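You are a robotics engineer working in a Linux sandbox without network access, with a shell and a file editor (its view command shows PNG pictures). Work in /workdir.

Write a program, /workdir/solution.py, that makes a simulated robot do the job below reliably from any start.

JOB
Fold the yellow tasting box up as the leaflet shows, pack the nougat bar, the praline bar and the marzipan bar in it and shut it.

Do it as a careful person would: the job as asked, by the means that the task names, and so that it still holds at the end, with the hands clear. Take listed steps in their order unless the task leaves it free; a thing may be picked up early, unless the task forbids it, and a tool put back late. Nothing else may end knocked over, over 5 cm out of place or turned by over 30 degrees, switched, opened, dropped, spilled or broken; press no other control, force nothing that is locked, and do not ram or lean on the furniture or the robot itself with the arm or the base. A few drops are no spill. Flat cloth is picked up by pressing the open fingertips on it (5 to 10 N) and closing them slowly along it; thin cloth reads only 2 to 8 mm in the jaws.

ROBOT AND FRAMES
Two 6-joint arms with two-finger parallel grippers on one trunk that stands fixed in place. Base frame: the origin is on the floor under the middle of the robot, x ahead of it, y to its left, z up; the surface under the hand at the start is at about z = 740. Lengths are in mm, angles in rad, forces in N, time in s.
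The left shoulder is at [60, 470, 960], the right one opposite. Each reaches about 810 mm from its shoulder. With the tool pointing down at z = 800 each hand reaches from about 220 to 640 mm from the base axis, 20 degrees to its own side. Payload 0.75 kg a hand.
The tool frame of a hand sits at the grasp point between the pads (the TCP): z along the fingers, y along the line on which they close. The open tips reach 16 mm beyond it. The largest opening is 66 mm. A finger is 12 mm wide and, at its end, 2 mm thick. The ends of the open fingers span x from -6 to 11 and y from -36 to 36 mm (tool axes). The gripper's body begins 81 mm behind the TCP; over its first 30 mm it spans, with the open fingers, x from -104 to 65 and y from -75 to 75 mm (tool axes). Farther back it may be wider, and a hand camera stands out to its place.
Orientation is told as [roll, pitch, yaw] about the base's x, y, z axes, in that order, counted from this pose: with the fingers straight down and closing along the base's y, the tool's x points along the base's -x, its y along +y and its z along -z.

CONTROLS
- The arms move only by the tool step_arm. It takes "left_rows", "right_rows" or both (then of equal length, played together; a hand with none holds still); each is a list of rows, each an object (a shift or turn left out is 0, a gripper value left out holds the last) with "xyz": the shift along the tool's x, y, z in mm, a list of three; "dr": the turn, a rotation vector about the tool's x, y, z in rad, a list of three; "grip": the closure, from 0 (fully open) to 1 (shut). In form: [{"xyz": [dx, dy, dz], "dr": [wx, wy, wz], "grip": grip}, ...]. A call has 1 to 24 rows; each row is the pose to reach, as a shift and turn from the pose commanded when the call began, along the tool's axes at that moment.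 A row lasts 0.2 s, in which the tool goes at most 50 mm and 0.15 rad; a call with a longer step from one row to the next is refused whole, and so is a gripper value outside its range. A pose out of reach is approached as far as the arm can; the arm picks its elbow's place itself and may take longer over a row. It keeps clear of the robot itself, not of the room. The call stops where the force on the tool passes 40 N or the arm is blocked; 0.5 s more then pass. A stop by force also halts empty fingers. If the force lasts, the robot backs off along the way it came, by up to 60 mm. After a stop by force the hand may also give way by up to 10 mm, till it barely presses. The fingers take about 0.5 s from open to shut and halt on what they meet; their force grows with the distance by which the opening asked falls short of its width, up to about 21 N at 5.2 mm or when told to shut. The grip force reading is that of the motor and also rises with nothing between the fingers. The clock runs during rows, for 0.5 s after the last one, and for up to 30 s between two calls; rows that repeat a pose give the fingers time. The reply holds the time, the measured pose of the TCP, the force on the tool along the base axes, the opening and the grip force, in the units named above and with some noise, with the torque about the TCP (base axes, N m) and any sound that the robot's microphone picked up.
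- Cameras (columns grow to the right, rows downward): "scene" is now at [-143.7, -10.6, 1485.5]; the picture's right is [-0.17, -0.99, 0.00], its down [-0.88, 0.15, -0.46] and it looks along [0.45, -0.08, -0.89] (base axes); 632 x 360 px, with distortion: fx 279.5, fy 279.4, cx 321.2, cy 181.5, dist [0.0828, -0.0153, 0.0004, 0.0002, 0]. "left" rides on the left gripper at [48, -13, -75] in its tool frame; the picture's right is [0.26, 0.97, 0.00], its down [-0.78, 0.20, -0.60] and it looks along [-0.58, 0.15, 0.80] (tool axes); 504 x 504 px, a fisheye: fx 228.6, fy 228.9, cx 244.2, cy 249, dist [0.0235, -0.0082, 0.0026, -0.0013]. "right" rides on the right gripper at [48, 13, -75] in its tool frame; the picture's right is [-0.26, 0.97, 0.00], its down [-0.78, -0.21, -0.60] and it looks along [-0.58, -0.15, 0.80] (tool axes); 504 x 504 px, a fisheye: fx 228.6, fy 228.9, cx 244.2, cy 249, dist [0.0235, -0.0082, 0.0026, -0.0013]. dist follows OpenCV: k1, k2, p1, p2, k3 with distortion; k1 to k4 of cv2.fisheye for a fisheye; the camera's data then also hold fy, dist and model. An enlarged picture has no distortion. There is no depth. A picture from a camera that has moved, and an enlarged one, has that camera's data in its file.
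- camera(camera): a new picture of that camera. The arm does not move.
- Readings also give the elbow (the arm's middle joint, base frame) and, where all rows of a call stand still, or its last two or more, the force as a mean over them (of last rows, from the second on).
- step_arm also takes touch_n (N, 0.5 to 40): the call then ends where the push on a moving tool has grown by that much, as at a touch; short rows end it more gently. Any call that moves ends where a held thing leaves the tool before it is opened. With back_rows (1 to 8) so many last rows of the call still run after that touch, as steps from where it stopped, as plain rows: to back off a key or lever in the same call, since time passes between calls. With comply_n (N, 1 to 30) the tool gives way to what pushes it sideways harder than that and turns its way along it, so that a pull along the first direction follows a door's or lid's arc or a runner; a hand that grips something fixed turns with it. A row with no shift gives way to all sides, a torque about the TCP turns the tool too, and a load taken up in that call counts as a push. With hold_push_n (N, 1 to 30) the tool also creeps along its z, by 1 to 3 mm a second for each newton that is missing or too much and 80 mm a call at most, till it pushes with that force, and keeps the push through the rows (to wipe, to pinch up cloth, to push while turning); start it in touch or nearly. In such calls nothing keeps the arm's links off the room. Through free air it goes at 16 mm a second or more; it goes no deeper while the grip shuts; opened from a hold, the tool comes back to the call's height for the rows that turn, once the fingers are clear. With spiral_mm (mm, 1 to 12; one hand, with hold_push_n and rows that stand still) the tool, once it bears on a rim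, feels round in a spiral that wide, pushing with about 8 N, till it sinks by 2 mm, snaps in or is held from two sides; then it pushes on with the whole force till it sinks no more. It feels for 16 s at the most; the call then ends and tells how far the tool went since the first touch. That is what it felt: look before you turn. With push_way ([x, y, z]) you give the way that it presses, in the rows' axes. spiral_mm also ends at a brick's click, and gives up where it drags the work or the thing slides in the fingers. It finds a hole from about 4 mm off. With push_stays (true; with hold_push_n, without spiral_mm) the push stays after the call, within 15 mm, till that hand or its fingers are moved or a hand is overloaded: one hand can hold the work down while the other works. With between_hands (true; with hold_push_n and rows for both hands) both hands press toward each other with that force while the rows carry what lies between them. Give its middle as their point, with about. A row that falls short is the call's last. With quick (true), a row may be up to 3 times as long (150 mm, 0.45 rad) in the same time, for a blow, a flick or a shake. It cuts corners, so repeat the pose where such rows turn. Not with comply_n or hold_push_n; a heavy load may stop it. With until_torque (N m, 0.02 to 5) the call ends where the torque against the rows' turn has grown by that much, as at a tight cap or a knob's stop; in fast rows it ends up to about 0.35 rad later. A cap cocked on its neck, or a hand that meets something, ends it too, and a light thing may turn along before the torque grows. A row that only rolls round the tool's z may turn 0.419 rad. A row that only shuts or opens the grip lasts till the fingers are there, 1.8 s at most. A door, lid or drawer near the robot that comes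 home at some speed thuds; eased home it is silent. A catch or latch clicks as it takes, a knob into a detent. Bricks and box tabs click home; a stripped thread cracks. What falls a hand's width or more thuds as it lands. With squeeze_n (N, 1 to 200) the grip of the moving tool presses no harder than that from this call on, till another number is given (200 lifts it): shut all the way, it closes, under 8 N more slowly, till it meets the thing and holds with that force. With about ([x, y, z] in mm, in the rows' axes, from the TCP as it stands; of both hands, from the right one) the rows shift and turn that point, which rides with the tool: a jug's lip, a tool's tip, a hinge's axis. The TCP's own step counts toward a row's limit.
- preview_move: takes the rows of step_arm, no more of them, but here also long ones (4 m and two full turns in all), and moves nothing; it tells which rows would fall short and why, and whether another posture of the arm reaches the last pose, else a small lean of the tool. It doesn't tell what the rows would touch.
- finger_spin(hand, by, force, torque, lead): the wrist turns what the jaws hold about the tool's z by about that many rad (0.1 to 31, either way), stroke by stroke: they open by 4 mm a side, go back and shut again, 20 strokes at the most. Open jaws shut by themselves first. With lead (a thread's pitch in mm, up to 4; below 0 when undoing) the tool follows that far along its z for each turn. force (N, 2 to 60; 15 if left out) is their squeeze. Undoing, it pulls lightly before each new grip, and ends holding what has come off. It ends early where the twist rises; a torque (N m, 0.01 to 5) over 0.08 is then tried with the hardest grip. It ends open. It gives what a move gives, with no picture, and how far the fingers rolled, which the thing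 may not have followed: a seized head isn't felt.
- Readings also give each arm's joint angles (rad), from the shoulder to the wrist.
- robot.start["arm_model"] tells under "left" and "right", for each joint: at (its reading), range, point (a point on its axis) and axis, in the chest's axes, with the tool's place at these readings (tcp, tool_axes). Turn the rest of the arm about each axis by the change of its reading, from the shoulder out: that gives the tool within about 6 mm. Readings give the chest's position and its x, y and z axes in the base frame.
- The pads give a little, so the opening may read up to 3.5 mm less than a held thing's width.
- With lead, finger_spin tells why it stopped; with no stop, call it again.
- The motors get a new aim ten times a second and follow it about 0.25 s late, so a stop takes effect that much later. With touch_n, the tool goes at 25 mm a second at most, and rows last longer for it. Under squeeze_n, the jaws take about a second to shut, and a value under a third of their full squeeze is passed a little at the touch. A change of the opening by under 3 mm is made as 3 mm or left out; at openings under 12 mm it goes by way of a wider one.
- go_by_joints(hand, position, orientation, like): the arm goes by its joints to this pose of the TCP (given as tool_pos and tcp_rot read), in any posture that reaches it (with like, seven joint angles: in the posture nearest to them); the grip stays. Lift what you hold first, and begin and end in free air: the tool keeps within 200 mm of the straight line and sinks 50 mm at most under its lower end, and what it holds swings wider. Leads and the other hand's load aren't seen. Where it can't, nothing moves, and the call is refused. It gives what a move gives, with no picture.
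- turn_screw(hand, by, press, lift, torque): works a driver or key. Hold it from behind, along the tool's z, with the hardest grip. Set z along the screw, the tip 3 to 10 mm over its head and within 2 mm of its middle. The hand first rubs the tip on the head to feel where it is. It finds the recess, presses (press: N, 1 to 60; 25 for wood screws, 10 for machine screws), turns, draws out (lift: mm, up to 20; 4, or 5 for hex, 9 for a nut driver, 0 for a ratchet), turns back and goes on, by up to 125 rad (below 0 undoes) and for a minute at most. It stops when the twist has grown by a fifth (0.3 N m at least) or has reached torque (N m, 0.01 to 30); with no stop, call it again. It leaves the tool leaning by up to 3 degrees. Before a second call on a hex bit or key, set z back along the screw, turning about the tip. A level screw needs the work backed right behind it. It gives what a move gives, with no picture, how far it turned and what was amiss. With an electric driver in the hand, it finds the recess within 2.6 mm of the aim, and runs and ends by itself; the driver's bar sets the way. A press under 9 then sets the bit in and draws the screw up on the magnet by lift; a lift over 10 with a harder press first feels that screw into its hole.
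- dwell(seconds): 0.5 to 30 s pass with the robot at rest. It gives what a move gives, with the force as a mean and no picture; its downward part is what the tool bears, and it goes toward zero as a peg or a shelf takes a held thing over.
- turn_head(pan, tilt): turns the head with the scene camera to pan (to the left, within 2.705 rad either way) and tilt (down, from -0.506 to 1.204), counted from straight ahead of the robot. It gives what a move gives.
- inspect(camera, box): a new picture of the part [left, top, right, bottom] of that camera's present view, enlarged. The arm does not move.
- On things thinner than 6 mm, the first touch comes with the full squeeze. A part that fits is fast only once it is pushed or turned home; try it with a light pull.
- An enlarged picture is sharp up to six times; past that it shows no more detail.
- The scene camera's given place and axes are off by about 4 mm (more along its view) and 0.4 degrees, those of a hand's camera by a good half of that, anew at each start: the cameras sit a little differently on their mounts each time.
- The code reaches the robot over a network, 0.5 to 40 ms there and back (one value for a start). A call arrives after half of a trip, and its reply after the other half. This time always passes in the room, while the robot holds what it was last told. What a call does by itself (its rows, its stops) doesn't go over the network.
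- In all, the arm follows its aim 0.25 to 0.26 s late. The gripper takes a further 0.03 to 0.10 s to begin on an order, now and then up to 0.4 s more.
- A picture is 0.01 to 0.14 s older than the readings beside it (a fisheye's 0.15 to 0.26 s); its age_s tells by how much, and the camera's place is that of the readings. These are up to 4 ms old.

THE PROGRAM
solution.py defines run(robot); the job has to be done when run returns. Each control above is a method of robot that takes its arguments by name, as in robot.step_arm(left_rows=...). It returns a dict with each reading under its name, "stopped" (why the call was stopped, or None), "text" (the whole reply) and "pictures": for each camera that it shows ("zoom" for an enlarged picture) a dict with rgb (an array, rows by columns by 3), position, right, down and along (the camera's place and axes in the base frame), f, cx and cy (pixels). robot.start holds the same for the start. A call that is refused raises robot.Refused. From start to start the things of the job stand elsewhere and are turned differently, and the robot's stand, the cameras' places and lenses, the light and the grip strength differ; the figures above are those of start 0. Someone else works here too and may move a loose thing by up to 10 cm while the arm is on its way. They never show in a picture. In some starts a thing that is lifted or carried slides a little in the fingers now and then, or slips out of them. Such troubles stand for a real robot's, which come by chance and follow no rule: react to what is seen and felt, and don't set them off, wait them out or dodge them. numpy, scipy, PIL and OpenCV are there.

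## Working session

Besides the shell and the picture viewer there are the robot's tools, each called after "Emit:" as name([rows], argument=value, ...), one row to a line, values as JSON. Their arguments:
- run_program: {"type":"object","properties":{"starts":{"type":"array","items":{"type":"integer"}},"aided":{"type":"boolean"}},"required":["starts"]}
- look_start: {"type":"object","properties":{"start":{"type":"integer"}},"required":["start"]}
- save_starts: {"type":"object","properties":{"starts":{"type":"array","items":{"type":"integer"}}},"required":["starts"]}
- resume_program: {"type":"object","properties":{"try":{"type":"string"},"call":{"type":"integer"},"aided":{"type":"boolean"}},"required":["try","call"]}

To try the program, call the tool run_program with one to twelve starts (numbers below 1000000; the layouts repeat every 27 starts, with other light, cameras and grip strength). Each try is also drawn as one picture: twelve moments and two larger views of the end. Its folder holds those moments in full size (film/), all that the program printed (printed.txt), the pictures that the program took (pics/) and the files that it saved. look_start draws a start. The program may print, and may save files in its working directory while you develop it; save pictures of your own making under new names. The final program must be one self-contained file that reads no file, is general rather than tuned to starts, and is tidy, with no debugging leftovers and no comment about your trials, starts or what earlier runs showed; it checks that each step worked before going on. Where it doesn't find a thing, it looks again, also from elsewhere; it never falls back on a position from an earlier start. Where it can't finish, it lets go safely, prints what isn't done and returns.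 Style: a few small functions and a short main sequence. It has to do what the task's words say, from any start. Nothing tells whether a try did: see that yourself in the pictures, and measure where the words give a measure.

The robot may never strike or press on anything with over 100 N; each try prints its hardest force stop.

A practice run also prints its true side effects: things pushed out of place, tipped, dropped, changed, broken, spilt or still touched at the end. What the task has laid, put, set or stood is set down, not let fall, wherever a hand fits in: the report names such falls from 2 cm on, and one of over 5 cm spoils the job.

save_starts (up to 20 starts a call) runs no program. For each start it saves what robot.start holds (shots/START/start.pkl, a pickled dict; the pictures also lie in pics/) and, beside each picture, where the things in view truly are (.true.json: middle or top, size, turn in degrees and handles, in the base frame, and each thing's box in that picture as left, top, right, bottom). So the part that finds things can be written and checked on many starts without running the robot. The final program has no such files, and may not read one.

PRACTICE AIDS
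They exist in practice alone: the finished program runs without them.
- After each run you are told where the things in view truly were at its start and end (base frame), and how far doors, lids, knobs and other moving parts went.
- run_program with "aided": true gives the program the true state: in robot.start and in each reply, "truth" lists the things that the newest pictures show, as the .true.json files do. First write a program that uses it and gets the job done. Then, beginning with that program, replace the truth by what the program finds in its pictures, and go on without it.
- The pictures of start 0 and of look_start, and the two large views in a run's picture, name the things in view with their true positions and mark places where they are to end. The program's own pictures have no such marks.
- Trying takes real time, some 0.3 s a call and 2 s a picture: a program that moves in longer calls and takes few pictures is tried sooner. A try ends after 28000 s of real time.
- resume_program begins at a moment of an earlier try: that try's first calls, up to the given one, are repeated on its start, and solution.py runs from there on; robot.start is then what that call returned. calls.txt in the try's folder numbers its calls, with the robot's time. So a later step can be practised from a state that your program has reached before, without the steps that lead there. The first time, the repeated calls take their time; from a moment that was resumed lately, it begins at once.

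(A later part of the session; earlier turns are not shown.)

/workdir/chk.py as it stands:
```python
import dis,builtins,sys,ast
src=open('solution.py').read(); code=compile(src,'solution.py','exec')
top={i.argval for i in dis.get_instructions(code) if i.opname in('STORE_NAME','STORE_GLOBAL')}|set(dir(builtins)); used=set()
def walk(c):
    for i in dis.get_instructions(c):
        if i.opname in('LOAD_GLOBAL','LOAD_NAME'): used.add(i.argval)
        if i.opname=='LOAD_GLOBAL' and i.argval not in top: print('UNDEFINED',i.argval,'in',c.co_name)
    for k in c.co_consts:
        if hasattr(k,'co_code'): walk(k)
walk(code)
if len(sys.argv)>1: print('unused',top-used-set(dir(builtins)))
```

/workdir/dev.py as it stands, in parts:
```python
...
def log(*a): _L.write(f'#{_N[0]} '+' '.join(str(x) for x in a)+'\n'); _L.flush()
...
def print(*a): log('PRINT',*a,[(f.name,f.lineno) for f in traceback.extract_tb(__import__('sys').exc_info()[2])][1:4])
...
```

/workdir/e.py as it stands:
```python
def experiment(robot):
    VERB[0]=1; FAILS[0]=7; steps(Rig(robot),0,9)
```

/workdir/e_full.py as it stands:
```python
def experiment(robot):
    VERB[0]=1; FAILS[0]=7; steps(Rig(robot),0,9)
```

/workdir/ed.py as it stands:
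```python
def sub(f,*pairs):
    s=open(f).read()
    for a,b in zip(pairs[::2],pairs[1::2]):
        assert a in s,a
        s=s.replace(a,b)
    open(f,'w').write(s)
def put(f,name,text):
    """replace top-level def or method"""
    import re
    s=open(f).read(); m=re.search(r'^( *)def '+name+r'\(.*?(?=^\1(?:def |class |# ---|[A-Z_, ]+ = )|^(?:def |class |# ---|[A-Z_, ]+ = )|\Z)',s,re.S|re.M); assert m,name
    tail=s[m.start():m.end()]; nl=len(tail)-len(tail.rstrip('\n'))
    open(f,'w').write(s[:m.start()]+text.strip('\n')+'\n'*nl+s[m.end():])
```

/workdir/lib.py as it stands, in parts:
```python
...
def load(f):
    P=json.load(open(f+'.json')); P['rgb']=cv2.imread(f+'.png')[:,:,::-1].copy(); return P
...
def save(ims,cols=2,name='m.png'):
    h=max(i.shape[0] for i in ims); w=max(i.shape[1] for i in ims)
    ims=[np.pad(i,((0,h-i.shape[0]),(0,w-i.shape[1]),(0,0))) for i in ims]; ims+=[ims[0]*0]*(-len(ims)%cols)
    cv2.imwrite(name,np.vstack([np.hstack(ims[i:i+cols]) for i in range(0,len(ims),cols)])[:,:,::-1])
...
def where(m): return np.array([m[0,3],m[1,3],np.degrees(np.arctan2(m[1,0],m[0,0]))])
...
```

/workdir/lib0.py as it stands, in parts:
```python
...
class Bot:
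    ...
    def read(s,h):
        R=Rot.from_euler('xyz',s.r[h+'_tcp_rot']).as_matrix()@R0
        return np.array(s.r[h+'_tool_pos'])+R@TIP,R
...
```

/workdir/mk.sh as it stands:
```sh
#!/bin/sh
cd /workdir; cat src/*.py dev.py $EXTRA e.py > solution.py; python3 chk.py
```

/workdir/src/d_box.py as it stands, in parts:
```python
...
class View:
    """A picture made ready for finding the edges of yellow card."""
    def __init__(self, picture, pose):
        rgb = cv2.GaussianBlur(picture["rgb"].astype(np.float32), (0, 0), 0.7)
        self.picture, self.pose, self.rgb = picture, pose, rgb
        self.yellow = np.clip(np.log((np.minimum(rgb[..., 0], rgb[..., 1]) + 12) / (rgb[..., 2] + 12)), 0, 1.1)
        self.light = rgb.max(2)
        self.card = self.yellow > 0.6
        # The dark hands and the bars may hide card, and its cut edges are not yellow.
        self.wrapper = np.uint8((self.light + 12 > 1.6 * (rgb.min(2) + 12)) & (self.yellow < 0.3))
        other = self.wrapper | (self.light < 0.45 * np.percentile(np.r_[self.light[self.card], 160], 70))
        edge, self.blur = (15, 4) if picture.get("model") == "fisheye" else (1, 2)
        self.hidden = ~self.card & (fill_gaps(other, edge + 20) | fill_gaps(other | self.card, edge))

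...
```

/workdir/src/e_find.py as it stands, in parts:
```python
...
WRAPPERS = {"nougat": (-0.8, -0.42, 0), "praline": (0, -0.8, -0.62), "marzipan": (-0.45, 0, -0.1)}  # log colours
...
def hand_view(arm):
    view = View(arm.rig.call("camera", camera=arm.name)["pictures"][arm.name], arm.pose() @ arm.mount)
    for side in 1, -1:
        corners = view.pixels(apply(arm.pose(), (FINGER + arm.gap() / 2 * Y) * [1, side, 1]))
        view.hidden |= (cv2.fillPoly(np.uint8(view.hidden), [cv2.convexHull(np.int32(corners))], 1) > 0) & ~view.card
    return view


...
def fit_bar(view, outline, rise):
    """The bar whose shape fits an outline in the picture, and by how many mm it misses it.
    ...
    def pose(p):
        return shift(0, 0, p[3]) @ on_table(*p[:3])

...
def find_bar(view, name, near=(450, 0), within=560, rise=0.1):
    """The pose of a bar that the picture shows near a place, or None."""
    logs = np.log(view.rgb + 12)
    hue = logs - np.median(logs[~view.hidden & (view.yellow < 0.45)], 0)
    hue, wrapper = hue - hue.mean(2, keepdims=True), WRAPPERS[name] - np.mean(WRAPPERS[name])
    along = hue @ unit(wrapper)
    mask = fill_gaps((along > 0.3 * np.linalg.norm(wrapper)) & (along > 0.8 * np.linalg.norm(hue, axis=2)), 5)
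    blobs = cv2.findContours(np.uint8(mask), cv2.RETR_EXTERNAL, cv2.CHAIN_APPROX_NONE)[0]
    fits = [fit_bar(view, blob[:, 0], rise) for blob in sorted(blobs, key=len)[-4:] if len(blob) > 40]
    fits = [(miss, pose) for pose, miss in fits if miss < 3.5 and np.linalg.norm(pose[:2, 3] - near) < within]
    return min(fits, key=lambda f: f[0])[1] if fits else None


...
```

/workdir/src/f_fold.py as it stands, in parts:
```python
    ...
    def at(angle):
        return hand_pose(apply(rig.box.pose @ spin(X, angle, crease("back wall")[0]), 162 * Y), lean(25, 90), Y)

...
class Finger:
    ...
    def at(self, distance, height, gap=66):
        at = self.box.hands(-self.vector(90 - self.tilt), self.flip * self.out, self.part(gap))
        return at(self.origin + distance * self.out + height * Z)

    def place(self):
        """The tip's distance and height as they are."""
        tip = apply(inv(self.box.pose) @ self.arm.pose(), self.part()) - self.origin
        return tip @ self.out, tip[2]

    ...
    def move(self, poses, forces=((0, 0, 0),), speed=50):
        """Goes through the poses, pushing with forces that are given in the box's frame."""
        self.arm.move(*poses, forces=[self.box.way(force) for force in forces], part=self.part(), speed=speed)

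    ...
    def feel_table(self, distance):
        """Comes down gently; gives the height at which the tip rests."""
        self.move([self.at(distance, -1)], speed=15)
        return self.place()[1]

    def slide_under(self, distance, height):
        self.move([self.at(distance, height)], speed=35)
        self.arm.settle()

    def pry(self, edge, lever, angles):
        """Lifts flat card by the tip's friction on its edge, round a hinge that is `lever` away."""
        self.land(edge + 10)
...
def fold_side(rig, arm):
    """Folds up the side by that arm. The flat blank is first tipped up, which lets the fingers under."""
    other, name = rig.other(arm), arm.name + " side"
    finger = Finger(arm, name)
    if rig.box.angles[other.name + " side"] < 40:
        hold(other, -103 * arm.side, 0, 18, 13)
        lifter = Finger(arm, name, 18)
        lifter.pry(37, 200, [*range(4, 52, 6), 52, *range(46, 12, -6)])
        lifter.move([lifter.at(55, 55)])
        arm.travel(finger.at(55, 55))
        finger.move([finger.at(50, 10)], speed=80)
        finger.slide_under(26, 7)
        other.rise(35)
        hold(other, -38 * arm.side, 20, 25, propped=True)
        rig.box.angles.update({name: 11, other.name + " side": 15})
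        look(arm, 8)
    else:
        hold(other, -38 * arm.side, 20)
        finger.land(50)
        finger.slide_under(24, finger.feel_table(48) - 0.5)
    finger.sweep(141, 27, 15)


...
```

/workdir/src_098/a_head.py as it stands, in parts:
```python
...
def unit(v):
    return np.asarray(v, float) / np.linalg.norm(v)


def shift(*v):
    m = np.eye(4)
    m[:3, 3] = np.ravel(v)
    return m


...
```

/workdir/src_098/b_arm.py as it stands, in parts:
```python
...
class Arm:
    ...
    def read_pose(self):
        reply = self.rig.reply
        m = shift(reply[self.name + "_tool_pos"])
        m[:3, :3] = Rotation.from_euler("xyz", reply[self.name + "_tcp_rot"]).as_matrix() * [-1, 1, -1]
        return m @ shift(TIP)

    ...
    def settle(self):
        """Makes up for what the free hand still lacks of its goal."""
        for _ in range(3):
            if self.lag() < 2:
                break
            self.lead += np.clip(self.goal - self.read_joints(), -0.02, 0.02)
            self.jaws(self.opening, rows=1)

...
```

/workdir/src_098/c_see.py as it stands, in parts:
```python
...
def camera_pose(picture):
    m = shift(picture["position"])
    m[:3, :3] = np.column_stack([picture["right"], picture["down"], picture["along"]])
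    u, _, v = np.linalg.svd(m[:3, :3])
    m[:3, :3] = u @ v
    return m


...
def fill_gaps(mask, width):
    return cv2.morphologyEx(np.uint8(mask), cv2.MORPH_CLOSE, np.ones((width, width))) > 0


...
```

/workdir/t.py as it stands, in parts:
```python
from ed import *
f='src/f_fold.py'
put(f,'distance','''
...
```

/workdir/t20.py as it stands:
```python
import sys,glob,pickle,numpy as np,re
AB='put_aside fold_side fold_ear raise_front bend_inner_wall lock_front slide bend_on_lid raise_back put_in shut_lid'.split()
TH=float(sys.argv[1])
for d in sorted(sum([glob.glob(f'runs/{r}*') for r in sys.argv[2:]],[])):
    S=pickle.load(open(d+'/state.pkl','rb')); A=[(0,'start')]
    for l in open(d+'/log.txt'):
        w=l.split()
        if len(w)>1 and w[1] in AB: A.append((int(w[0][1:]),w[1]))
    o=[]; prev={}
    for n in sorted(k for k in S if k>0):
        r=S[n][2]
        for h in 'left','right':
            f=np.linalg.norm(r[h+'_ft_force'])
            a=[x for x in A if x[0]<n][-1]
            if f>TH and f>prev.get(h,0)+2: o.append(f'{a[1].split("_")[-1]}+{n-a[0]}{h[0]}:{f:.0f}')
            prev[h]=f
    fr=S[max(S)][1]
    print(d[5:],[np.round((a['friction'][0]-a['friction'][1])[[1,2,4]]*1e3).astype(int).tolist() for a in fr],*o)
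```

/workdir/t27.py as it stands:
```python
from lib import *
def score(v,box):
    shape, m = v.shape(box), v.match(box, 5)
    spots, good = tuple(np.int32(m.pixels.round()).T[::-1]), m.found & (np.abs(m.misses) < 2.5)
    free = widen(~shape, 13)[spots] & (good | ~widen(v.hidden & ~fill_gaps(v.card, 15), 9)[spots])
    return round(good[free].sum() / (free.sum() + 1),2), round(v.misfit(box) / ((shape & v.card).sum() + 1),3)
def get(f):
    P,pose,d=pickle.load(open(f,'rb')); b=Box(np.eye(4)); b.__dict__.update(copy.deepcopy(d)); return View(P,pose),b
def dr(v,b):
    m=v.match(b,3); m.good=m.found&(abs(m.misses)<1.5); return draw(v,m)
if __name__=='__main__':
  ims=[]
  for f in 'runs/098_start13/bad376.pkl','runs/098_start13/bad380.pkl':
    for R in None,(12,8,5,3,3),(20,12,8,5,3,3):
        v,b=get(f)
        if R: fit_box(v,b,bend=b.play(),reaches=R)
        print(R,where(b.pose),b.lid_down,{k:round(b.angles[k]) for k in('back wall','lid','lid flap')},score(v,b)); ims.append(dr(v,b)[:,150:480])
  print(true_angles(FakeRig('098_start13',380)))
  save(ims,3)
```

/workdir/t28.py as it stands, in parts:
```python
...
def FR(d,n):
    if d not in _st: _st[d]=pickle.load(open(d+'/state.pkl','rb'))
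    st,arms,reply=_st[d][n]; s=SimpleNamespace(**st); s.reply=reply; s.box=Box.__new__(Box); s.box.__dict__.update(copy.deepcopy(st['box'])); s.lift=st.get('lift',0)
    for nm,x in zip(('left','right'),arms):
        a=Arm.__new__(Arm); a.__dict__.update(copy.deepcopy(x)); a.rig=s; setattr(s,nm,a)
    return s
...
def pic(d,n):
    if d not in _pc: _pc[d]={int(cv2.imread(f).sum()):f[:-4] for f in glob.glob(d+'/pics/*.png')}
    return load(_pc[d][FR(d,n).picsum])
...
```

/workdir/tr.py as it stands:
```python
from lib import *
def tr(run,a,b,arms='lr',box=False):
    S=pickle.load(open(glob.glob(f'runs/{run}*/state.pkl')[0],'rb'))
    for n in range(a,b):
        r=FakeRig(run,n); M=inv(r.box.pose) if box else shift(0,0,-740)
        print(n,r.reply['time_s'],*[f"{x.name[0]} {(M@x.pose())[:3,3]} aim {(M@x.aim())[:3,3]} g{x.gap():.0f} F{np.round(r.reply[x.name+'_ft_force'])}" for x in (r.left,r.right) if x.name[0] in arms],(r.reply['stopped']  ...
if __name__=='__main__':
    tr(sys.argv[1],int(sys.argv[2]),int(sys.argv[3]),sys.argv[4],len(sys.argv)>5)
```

```bash
cd /workdir && rm -rf src_105 && cp -r src src_105; python3 sm.py 105
```

```text
105_start27 #23slide #33slide #46side=81 #85side=84 #115ear=83 #132ear=84 #148ear=85 #165ear=83 #181slide #192raise #215bend #232lock #270slide #281back #301onlid=58(mis0.33!) #329slide #343onlid=95(mis0.30!) #376onlid=91(mis0.38!) #413in #438in #466in #493slide #504shut=97 DONE #532
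105_start28 #23slide #33slide #43slide #56side=82 #95side=83 #125ear=84 #142ear=85 #158ear=83 #175ear=85 #191slide #202raise #225bend #242lock #277slide #291back #311onlid=57 #337slide #343slide #356onlid #386slide #392onlid #426slide #432in #455in #480in #506slide #519shut=94 DONE #547
105_start29 #24aside #39slide #49slide #62side=83 #101side=81 #131ear=86 #148ear=84 #164ear=84 #181ear=83 #197slide #207raise #230bend #247lock #284slide #295back #315onlid=54(mis0.32!) #343slide #354onlid=92/114(mis0.31!) #386onlid=97(mis0.31!) #423in #451in #482in #508slide #522shut=95 DONE #551
105_start30 #23slide #33slide #46side=83 #85side=83 #113ear=86 #130ear=85 #146ear=84 #163ear=83 #179slide #189raise #212bend #229lock #263slide #275back #295onlid=58 #321slide #327slide #340onlid #370slide #376onlid=96/89(mis0.36!) #413in <<the praline bar has been moved [(put_in, 1366), (pick, 1317), (come_over, 1298)]>> #430in #461in #488in #512slide #526shut=97 DONE #554
105_start32 #23slide <<stopped in row 2 (right hand):  at 40 N  [(slide, 915), (shove, 875), (_p, 1715)]>> #41slide #51slide #61slide #74side=82 #114side <<stopped in row 4 (left hand):  at 40 N  [(fold_side, 1037), (slide_under, 979), (_fmove, 1689)]>> #134side=82 #164ear=83 #181ear=84 #197ear=82 #214ear=84 #230slide #243raise #266bend #283lock #318slide #332back #352onlid=56(mis0.30!) #382slide #396onlid=90(mis0.28!) #431onlid=96(mis0.31!) #468in #494in #524in #552slide #565shut=96 DONE #593
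105_start33 #22aside #42slide #52slide #65side=83 #105side=80 #135ear=86 #152ear=82 #168ear=84 #185ear=82 #201slide #212raise #235bend #255lock #292slide #304back #324onlid=54 #350slide #356slide #370onlid #400slide #406onlid #441slide #447in #473in #503in #533slide #544shut=97 DONE #572
105_start36 #23slide #36side=82 #76side <<stopped in row 4 (left hand):  at 44 N  [(fold_side, 1037), (slide_under, 979), (_fmove, 1689)]>> #96side=85 #126ear=84 #143ear=82 #159ear=84 #176ear=82 #192slide #203raise #226bend #244lock #281slide #295back #315onlid=56(mis0.26!) #346slide #360onlid=94(mis0.32!) #395onlid=96/88(mis0.33!) #432in <<the nougat bar has been moved [(put_in, 1366), (pick, 1317), (come_over, 1298)]>> #447in <<the nougat bar has been moved [(put_in, 1366), (pick, 1317), (come_over, 1298)]>> #462in <<the nougat bar has been moved [(put_in, 1366), (pick, 1317), (come_over, 1298)]>> #477in <<the nougat bar has been moved [(put_in, 1366), (pick, 1317), (come_over, 1298)]>> #492in <<the nougat bar has been moved [(put_in, 1366), (pick, 1317), (come_over, 1298)]>> #507in <<the nougat bar has been moved [(put_in, 1366), (pick, 1317), (come_over, 1298)]>> 
   #522 EXC #522 EXC [('experiment', 1718), ('steps', 1672), ('fill', 1516), ('attempt', 1657)] AssertionError('too many failures')
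105_start37 #23aside #39slide #49slide #62side=83 #104side=83 #134ear=85 #151ear=82 #167ear=83 #184ear=82 #200slide #213raise #236bend #253lock #287slide #299back #319onlid=58/52(mis0.31!) #347slide #359onlid=96(mis0.29!) #391onlid=93(mis0.36!) #428in <<the praline bar has been moved [(put_in, 1366), (pick, 1317), (come_over, 1298)]>> #445in #469in <<the bar is not in the hand [(put_in, 1368), (lift_over, 1344), (carry, 1289)]>> #492in #519in #547slide #560shut=97 DONE #588
```

```bash
cd /workdir && cat > t31.py <<'EOF'
from t28 import *
d='runs/105_start36'; ims=[]
print(open(d+'/calls.txt').read().split('\n')[431:439])
for n in 435,437:
    r=FR(d,n)
    if n==437 and r.picsum==FR(d,435).picsum: break
    P=pic(d,n); r.call=lambda *a,**k:{'pictures':{'right':P}}; v=hand_view(r.right); name='nougat'
    logs = np.log(v.rgb + 12)
    hue = logs - np.median(logs[~v.hidden & (v.yellow < 0.45)], 0)
    hue, wrapper = hue - hue.mean(2, keepdims=True), WRAPPERS[name] - np.mean(WRAPPERS[name])
    along = hue @ unit(wrapper)
    mask = fill_gaps((along > 0.3 * np.linalg.norm(wrapper)) & (along > 0.8 * np.linalg.norm(hue, axis=2)), 5)
    blobs = cv2.findContours(np.uint8(mask), cv2.RETR_EXTERNAL, cv2.CHAIN_APPROX_NONE)[0]
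    for blob in sorted(blobs,key=len)[-4:]:
        if len(blob)>40: p,m=fit_bar(v,blob[:,0],20); print(n,len(blob),where(p),p[2,3],m)
    ims+=[P['rgb'],np.uint8(mask[...,None]*[255,255,255])]; print(r.right.error*1000,r.right.pose()[:3,3],r.right.read_pose()[:3,3])
save(ims,2)
EOF
python3 t31.py
```

```text
['432 712.6 s inspect', '433 714.9 s step_arm', '434 715.8 s step_arm', '435 715.8 s camera', '436 716.6 s step_arm', '437 717.7 s step_arm', '438 718.5 s step_arm', '439 719.6 s step_arm']
435 654 [ 329.5 -278.5  -29.8] 835.6978899393614 5.007496615220177
435 676 [ -3359711.6 -12202377.8        45.3] 740.0727188367623 26.214403377662403
435 726 [ 456.1 -234.9   60.1] 852.8005082850756 4.587752361067989
435 769 [ 8238828.1 -3891735.       -53.7] 740.0430756376492 25.904028614587112
[  8.6  -7.3   1.7   3.3 -10.7 -14.7] [ 424.9 -325.4  825.5] [ 423.9 -330.   823.1]
```

View /workdir/m.png

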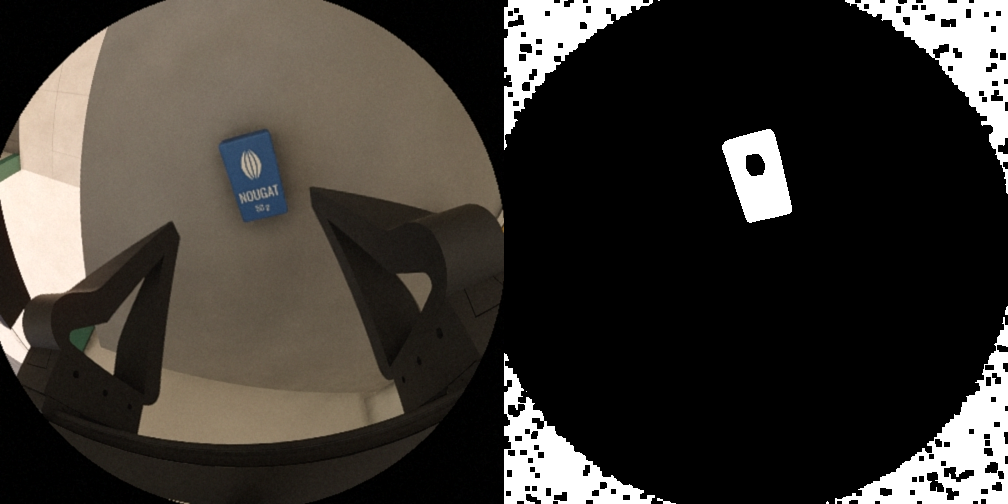

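```bash
cd /workdir && python3 - <<'EOF'
from ed import *
sub('src/e_find.py','''    logs = np.log(view.rgb + 12)
    hue = logs - np.median(logs[~view.hidden & (view.yellow < 0.45)], 0)
''','''    table = np.median(view.rgb[~view.hidden & (view.yellow < 0.45)], 0) + 1
    hue = np.log(view.rgb * table.mean() / table + 12)
''','key=len)[-4:]','key=len)[-8:]')
EOF
ls shots | sort -n | tr '\n' ' '; cat > t32.py <<'EOF'
from lib import *
seen=set(); rows=[]
for d in sorted(glob.glob('runs/09[0138]*')+glob.glob('runs/105*')):
    k=d.split('start')[1]
    if k in seen: continue
    seen.add(k)
    for cam in 'zoom','left','right':
        fs=sorted(glob.glob(d+f'/pics/*_{cam}.png'))[2:8]; S=[]
        for f in fs:
            P=load(f[:-4]); v=View(P,np.eye(4)); t=np.median(v.rgb[~v.hidden&(v.yellow<.45)],0)
            if v.card.sum()<3000: continue
            y=np.log((np.minimum(v.rgb[...,0],v.rgb[...,1])+12)/(v.rgb[...,2]+12))
            S.append([t.mean(),np.log(t[0]/t[2]),np.log(t[1]/t[2]),np.median(y[v.card]),np.percentile(y[cv2.erode(np.uint8(v.card),np.ones((5,5)))>0],3),np.median(v.light[v.card])])
        if S: rows.append(np.median(S,0))
rows=np.array(rows); np.set_printoptions(precision=2); print(len(rows)); print(np.percentile(rows,[0,10,50,90,100],axis=0))
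EOF
python3 t32.py
```

```text
0 1 2 3 4 5 6 7 8 9 10 11 12 13 65
[[ 91.38  -0.05  -0.     0.78   0.67 148.25]
 [111.98   0.06   0.05   0.84   0.74 164.61]
 [131.83   0.15   0.1    0.93   0.83 190.22]
 [160.97   0.23   0.15   1.     0.9  210.32]
 [197.07   0.43   0.19   1.04   0.92 253.83]]
```

```bash
cd /workdir && python3 tr.py 105_start36 81 86 l b; python3 tr.py 105_start36 101 108 l b;  python3 tr.py 105_start32 119 124 l b; python3 tr.py 105_start32 27 32 lr; grep -A12 "#76 fold_side" runs/105_start36/log.txt | cut -c1-120
```

```text
81 112.5 l [-113.3    1.7   79.6] aim [-112.1    0.5   79.9] g66 F[-8.  5.  3.] 
82 113.8 l [-109.2    0.9   37.6] aim [-109.1    0.5   37.9] g66 F[-5.  5.  4.] 
83 113.8 l [-121.2    2.4   33.4] aim [-121.1    1.9   33.7] g66 F[-5.  5.  4.] 
84 115.6 l [-110.5    4.5   28.2] aim [-107.1    0.5   23.9] g65 F[-12.  15.  17.] 
85 116.8 l [-104.1    8.8   28.9] aim [-83.1   0.5  27.6] g66 F[ 3. -1. -0.] stopped in row 4 (left hand): 
101 137.7 l [-113.4   -0.4   77. ] aim [-112.1    0.5   79.9] g66 F[-7.  6.  4.] 
102 139.0 l [-109.7    2.1   35.5] aim [-109.1    0.5   37.9] g66 F[-7.  5.  5.] 
103 139.0 l [-113.6   -3.9   35.6] aim [-112.9   -5.4   37.9] g66 F[-7.  5.  5.] 
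104 140.8 l [-108.6    0.8   28.2] aim [-107.1    0.5   23.9] g65 F[-12.  13.  16.] 
105 142.2 l [-88.8   6.7  28.4] aim [-83.1   0.5  27.6] g66 F[-8. 14. 12.] 
106 142.9 l [-83.6   5.   28.5] aim [-83.1   0.5  27.6] g66 F[-5. 11. 11.] 
107 143.6 l [-80.1   1.2  28.6] aim [-83.1   0.5  27.6] g65 F[2. 8. 9.] 
119 162.0 l [-114.    -1.    79.6] aim [-112.1    0.5   79.9] g65 F[-8.  5.  4.] 
120 163.3 l [-110.     1.4   36.8] aim [-109.1    0.5   37.9] g65 F[-7.  6.  4.] 
121 163.3 l [-109.6    1.1   35.1] aim [-108.6    0.1   36.1] g65 F[-7.  6.  4.] 
122 164.9 l [-108.6    0.8   25.5] aim [-107.1    0.5   23.9] g65 F[-13.  11.  14.] 
123 166.2 l [-100.6    7.5   25.6] aim [-83.1   0.5  25.1] g65 F[-1. -2.  0.] stopped in row 4 (left hand): 
27 27.1 l [333.  114.2  57.1] aim [332.2 114.9  57.7] g0 F[-8.  8.  3.] r [ 292.7 -203.6   55.9] aim [ 292.  -202.2   56.5] g0 F[-4. -6.  5.] 
28 28.4 l [332.9 107.5  11.1] aim [332.2 107.6  11. ] g0 F[-6.  7.  4.] r [ 293.6 -208.5    9.4] aim [ 291.  -206.7   11. ] g0 F[0. 1. 4.] 
29 29.9 l [332.4 108.9   4.9] aim [332.2 107.6   2. ] g0 F[ 1.  1. 22.] r [ 292.7 -211.     3.4] aim [ 291.  -206.7    2. ] g0 F[-3. -6. 27.] 
30 30.8 l [337.5 111.1   5.4] aim [415.4 156.9   2. ] g0 F[ 5. -0.  2.] r [ 297.3 -206.4    4.3] aim [ 379.9 -155.     2. ] g0 F[5. 2. 0.] stopped in row 2 (right hand):
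31 31.5 l [336.4 109.8   5.5] aim [337.5 111.1   5.4] g0 F[ 4. -3.  1.] r [ 297.2 -206.8    4.1] aim [ 297.3 -206.4    4.3] g0 F[5. 4. 0.] 
#76 fold_side left
#78  look r [-1,1,1] 0.00 382,-6,-90 d(-8,7,1)
#80   held (38, 20) [38,23,6]
#83  look l [7,8,-4] 0.01 384,-7,-90 d(-8,4,-1)
#84    f (51,4) aim (48,-1)
#85 PRINT fold_side: a move fell short: stopped in row 4 (left hand): the force on the tool passed its limit at 44 N (th
#96  survey 0.02 383,-8,-90 d(-10,6,0)
#96 fold_side left
#98  look r [0,0,0] 0.00 383,-8,-90 d(-9,6,1)
#100   held (38, 20) [38,22,6]
#103  look l [1,1,0] 0.01 384,-9,-90 d(-7,5,-1)
#104    f (49,4) aim (48,-1)
#105    f (30,4) aim (24,3)
```

```bash
cd /workdir && for r in runs/105* runs/098*; do awk '/fold_side left/{if(!d){printf "%s ", ls; d=1; n=0}} {if(match($0,/LS=[0-9\/]+/)) ls=substr($0,RSTART,RLENGTH)} d==1 && $2=="f" {printf "%s ",$3; if(++n==2) d=2}' $r/log.txt; echo -n "| "; done; echo; python3 t20.py 32 105 | cut -c1-220 | head -40
```

```text
LS=15 (49,4) (31,4) | LS=15 (48,2) (31,2) | LS=15 (49,3) (26,2) | LS=15 (48,3) (27,3) | LS=15 (49,1) (48,2) | LS=15 (49,1) (31,1) | LS=15 (51,4) (49,4) | LS=15 (49,3) (31,3) | LS=15 (49,2) (33,2) | LS=15 (49,4) (31,4) | LS=15 (47,3) (31,4) | LS=10 (48,2) (30,2) | LS=15 (49,1) (32,1) | LS=15 (49,4) (31,4) | 
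105_start27 [[38, 12, 10], [37, 14, 11]] slide+7r:33
105_start28 [[41, 17, 8], [42, 9, 10]] front+16l:34
105_start29 [[39, 19, 5], [39, 12, 13]] slide+7l:34
105_start30 [[41, 13, 8], [37, 12, 10]]
105_start32 [[38, 14, 6], [40, 11, 10]] slide+7l:37 slide+7l:33 front+4l:32
105_start33 [[41, 13, 8], [42, 10, 14]] slide+7l:36
105_start36 [[41, 14, 8], [40, 12, 10]] slide+6r:33 lid+12l:34
105_start37 [[42, 12, 11], [41, 10, 11]] lid+10l:33
```

```bash
cd /workdir && python3 - <<'EOF'
from ed import *
put('src/f_fold.py','slide_under','''
    def slide_under(self, distance, height):
        """Goes in level and clear of the table, on which the leaning finger would jam."""
        self.move([self.at(self.place()[0], height), self.at(distance, height)], speed=25)
        self.arm.settle()
''')
sub('src/f_fold.py','finger.feel_table(48) - 0.5','finger.feel_table(48) + 2.5')
EOF
cat >> t32.py <<'EOF'
c=np.minimum(rows[:,1],rows[:,2]); print(np.corrcoef(c,rows[:,3])[0,1],np.polyfit(c,rows[:,3],1),rows[:,3].std(),(rows[:,3]-c).std(),np.corrcoef(rows[:,0],rows[:,3]-c)[0,1]); print(rows[np.argsort(rows[:,3])[:4]])
EOF
python3 t32.py | tail -5
```

```text
0.8931256956116524 [1.2  0.81] 0.06064718 0.028689448 -0.5353341249249675
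[[162.46  -0.05  -0.     0.78   0.67 205.38]
 [149.23   0.08   0.06   0.81   0.72 191.6 ]
 [146.91   0.03   0.06   0.82   0.72 193.92]
 [142.04  -0.     0.03   0.83   0.73 190.36]]
```

```bash
cd /workdir && python3 - <<'EOF'
from ed import *
sub('src/d_box.py','''        self.picture, self.pose, self.rgb = picture, pose, rgb
        self.yellow = np.clip(np.log((np.minimum(rgb[..., 0], rgb[..., 1]) + 12) / (rgb[..., 2] + 12)), 0, 1.1)
        self.light = rgb.max(2)
''','''        self.picture, self.pose, self.rgb, self.light = picture, pose, rgb, rgb.max(2)
        yellow = np.log((rgb[..., :2].min(2) + 12) / (rgb[..., 2] + 12))
        cast = np.median(np.r_[yellow[(np.abs(yellow) < 0.4) & (self.light > 70)], 0.1])
        self.yellow = np.clip(yellow + np.clip(0.09 - cast, 0, 0.15), 0, 1.1)  # a cool cast is made up for
''')
EOF
cat > t33.py <<'EOF'
from t28 import *
def job(d):
    out=[]; calls=open(d+'/calls.txt').read().split('\n')
    for l in open(d+'/log.txt'):
        w=l.split()
        if len(w)>2 and w[1] in('put_in','put_aside'):
            n0=int(w[0][1:]); name=w[2]
            for n in [n for n in range(n0,n0+6) if calls[n-1].split()[-1] in('camera','inspect')]:
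                r=FR(d,n); P0=pic(d,n); T=r.truth; T=T['things'] if isinstance(T,dict) else T; t=[t for t in T if name in t['name']]
                if not t: continue
                res=[]
                for g in (1,1,1),(1.12,1,.88),(.88,1,1.12),(.6,.6,.6),(.94,1.07,.94):
                    P=dict(P0,rgb=np.uint8(np.clip(P0['rgb']*np.array(g),0,255)))
                    if P.get('model')=='fisheye':
                        arm=min((r.left,r.right),key=lambda a:a.pose()[2,3]); r.call=lambda *a,**k:{'pictures':{arm.name:P}}; b=find_bar(hand_view(arm),name,t[0]['centre'][:2],30,20)
                    else: b=find_bar(View(P,shift(r.lift*Z)@camera_pose(P)),name)
                    res.append(-1 if b is None else int(np.linalg.norm(b[:2,3]-t[0]['centre'][:2])))
                out.append((d[5:],n,n-n0,name,res))
    return out
R=sum(Pool(2).map(job,[d for p in sys.argv[1:] for d in glob.glob(f'runs/{p}*')]),[])
print(len(R))
for r in R:
    if min(r[-1])<0 or max(r[-1])>22: print(r)
EOF
OMP_NUM_THREADS=1 python3 t33.py 105 098
```

```text
173
('105_start33', 447, 0, 'praline', [-1, -1, -1, -1, -1])
('098_start12', 645, 3, 'marzipan', [-1, -1, -1, -1, -1])
('098_start7', 476, 0, 'praline', [-1, -1, -1, -1, -1])
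('098_start4', 461, 0, 'praline', [-1, -1, -1, -1, -1])
('098_start11', 553, 0, 'praline', [-1, -1, -1, -1, -1])
('098_start8', 488, 0, 'praline', [-1, -1, -1, -1, -1])
('098_start8', 511, 0, 'marzipan', [-1, -1, -1, -1, -1])
```

```bash
cd /workdir && cp e_full.py e.py && ./mk.sh && timeout 550 python3 mock.py 2>&1 | tail -20; python3 chk.py x; wc -l src/*.py
```

```text
#519 MARK after 8 shut t 757.7000000000011 real 30
unused {'_print', '_run', 'adopt', 'zoom', 'show', 'where_from'}
   84 src/a_head.py
  267 src/b_arm.py
   93 src/c_see.py
  205 src/d_box.py
  150 src/e_find.py
  452 src/f_fold.py
  126 src/g_bars.py
  168 src/h_main.py
 1545 total
```

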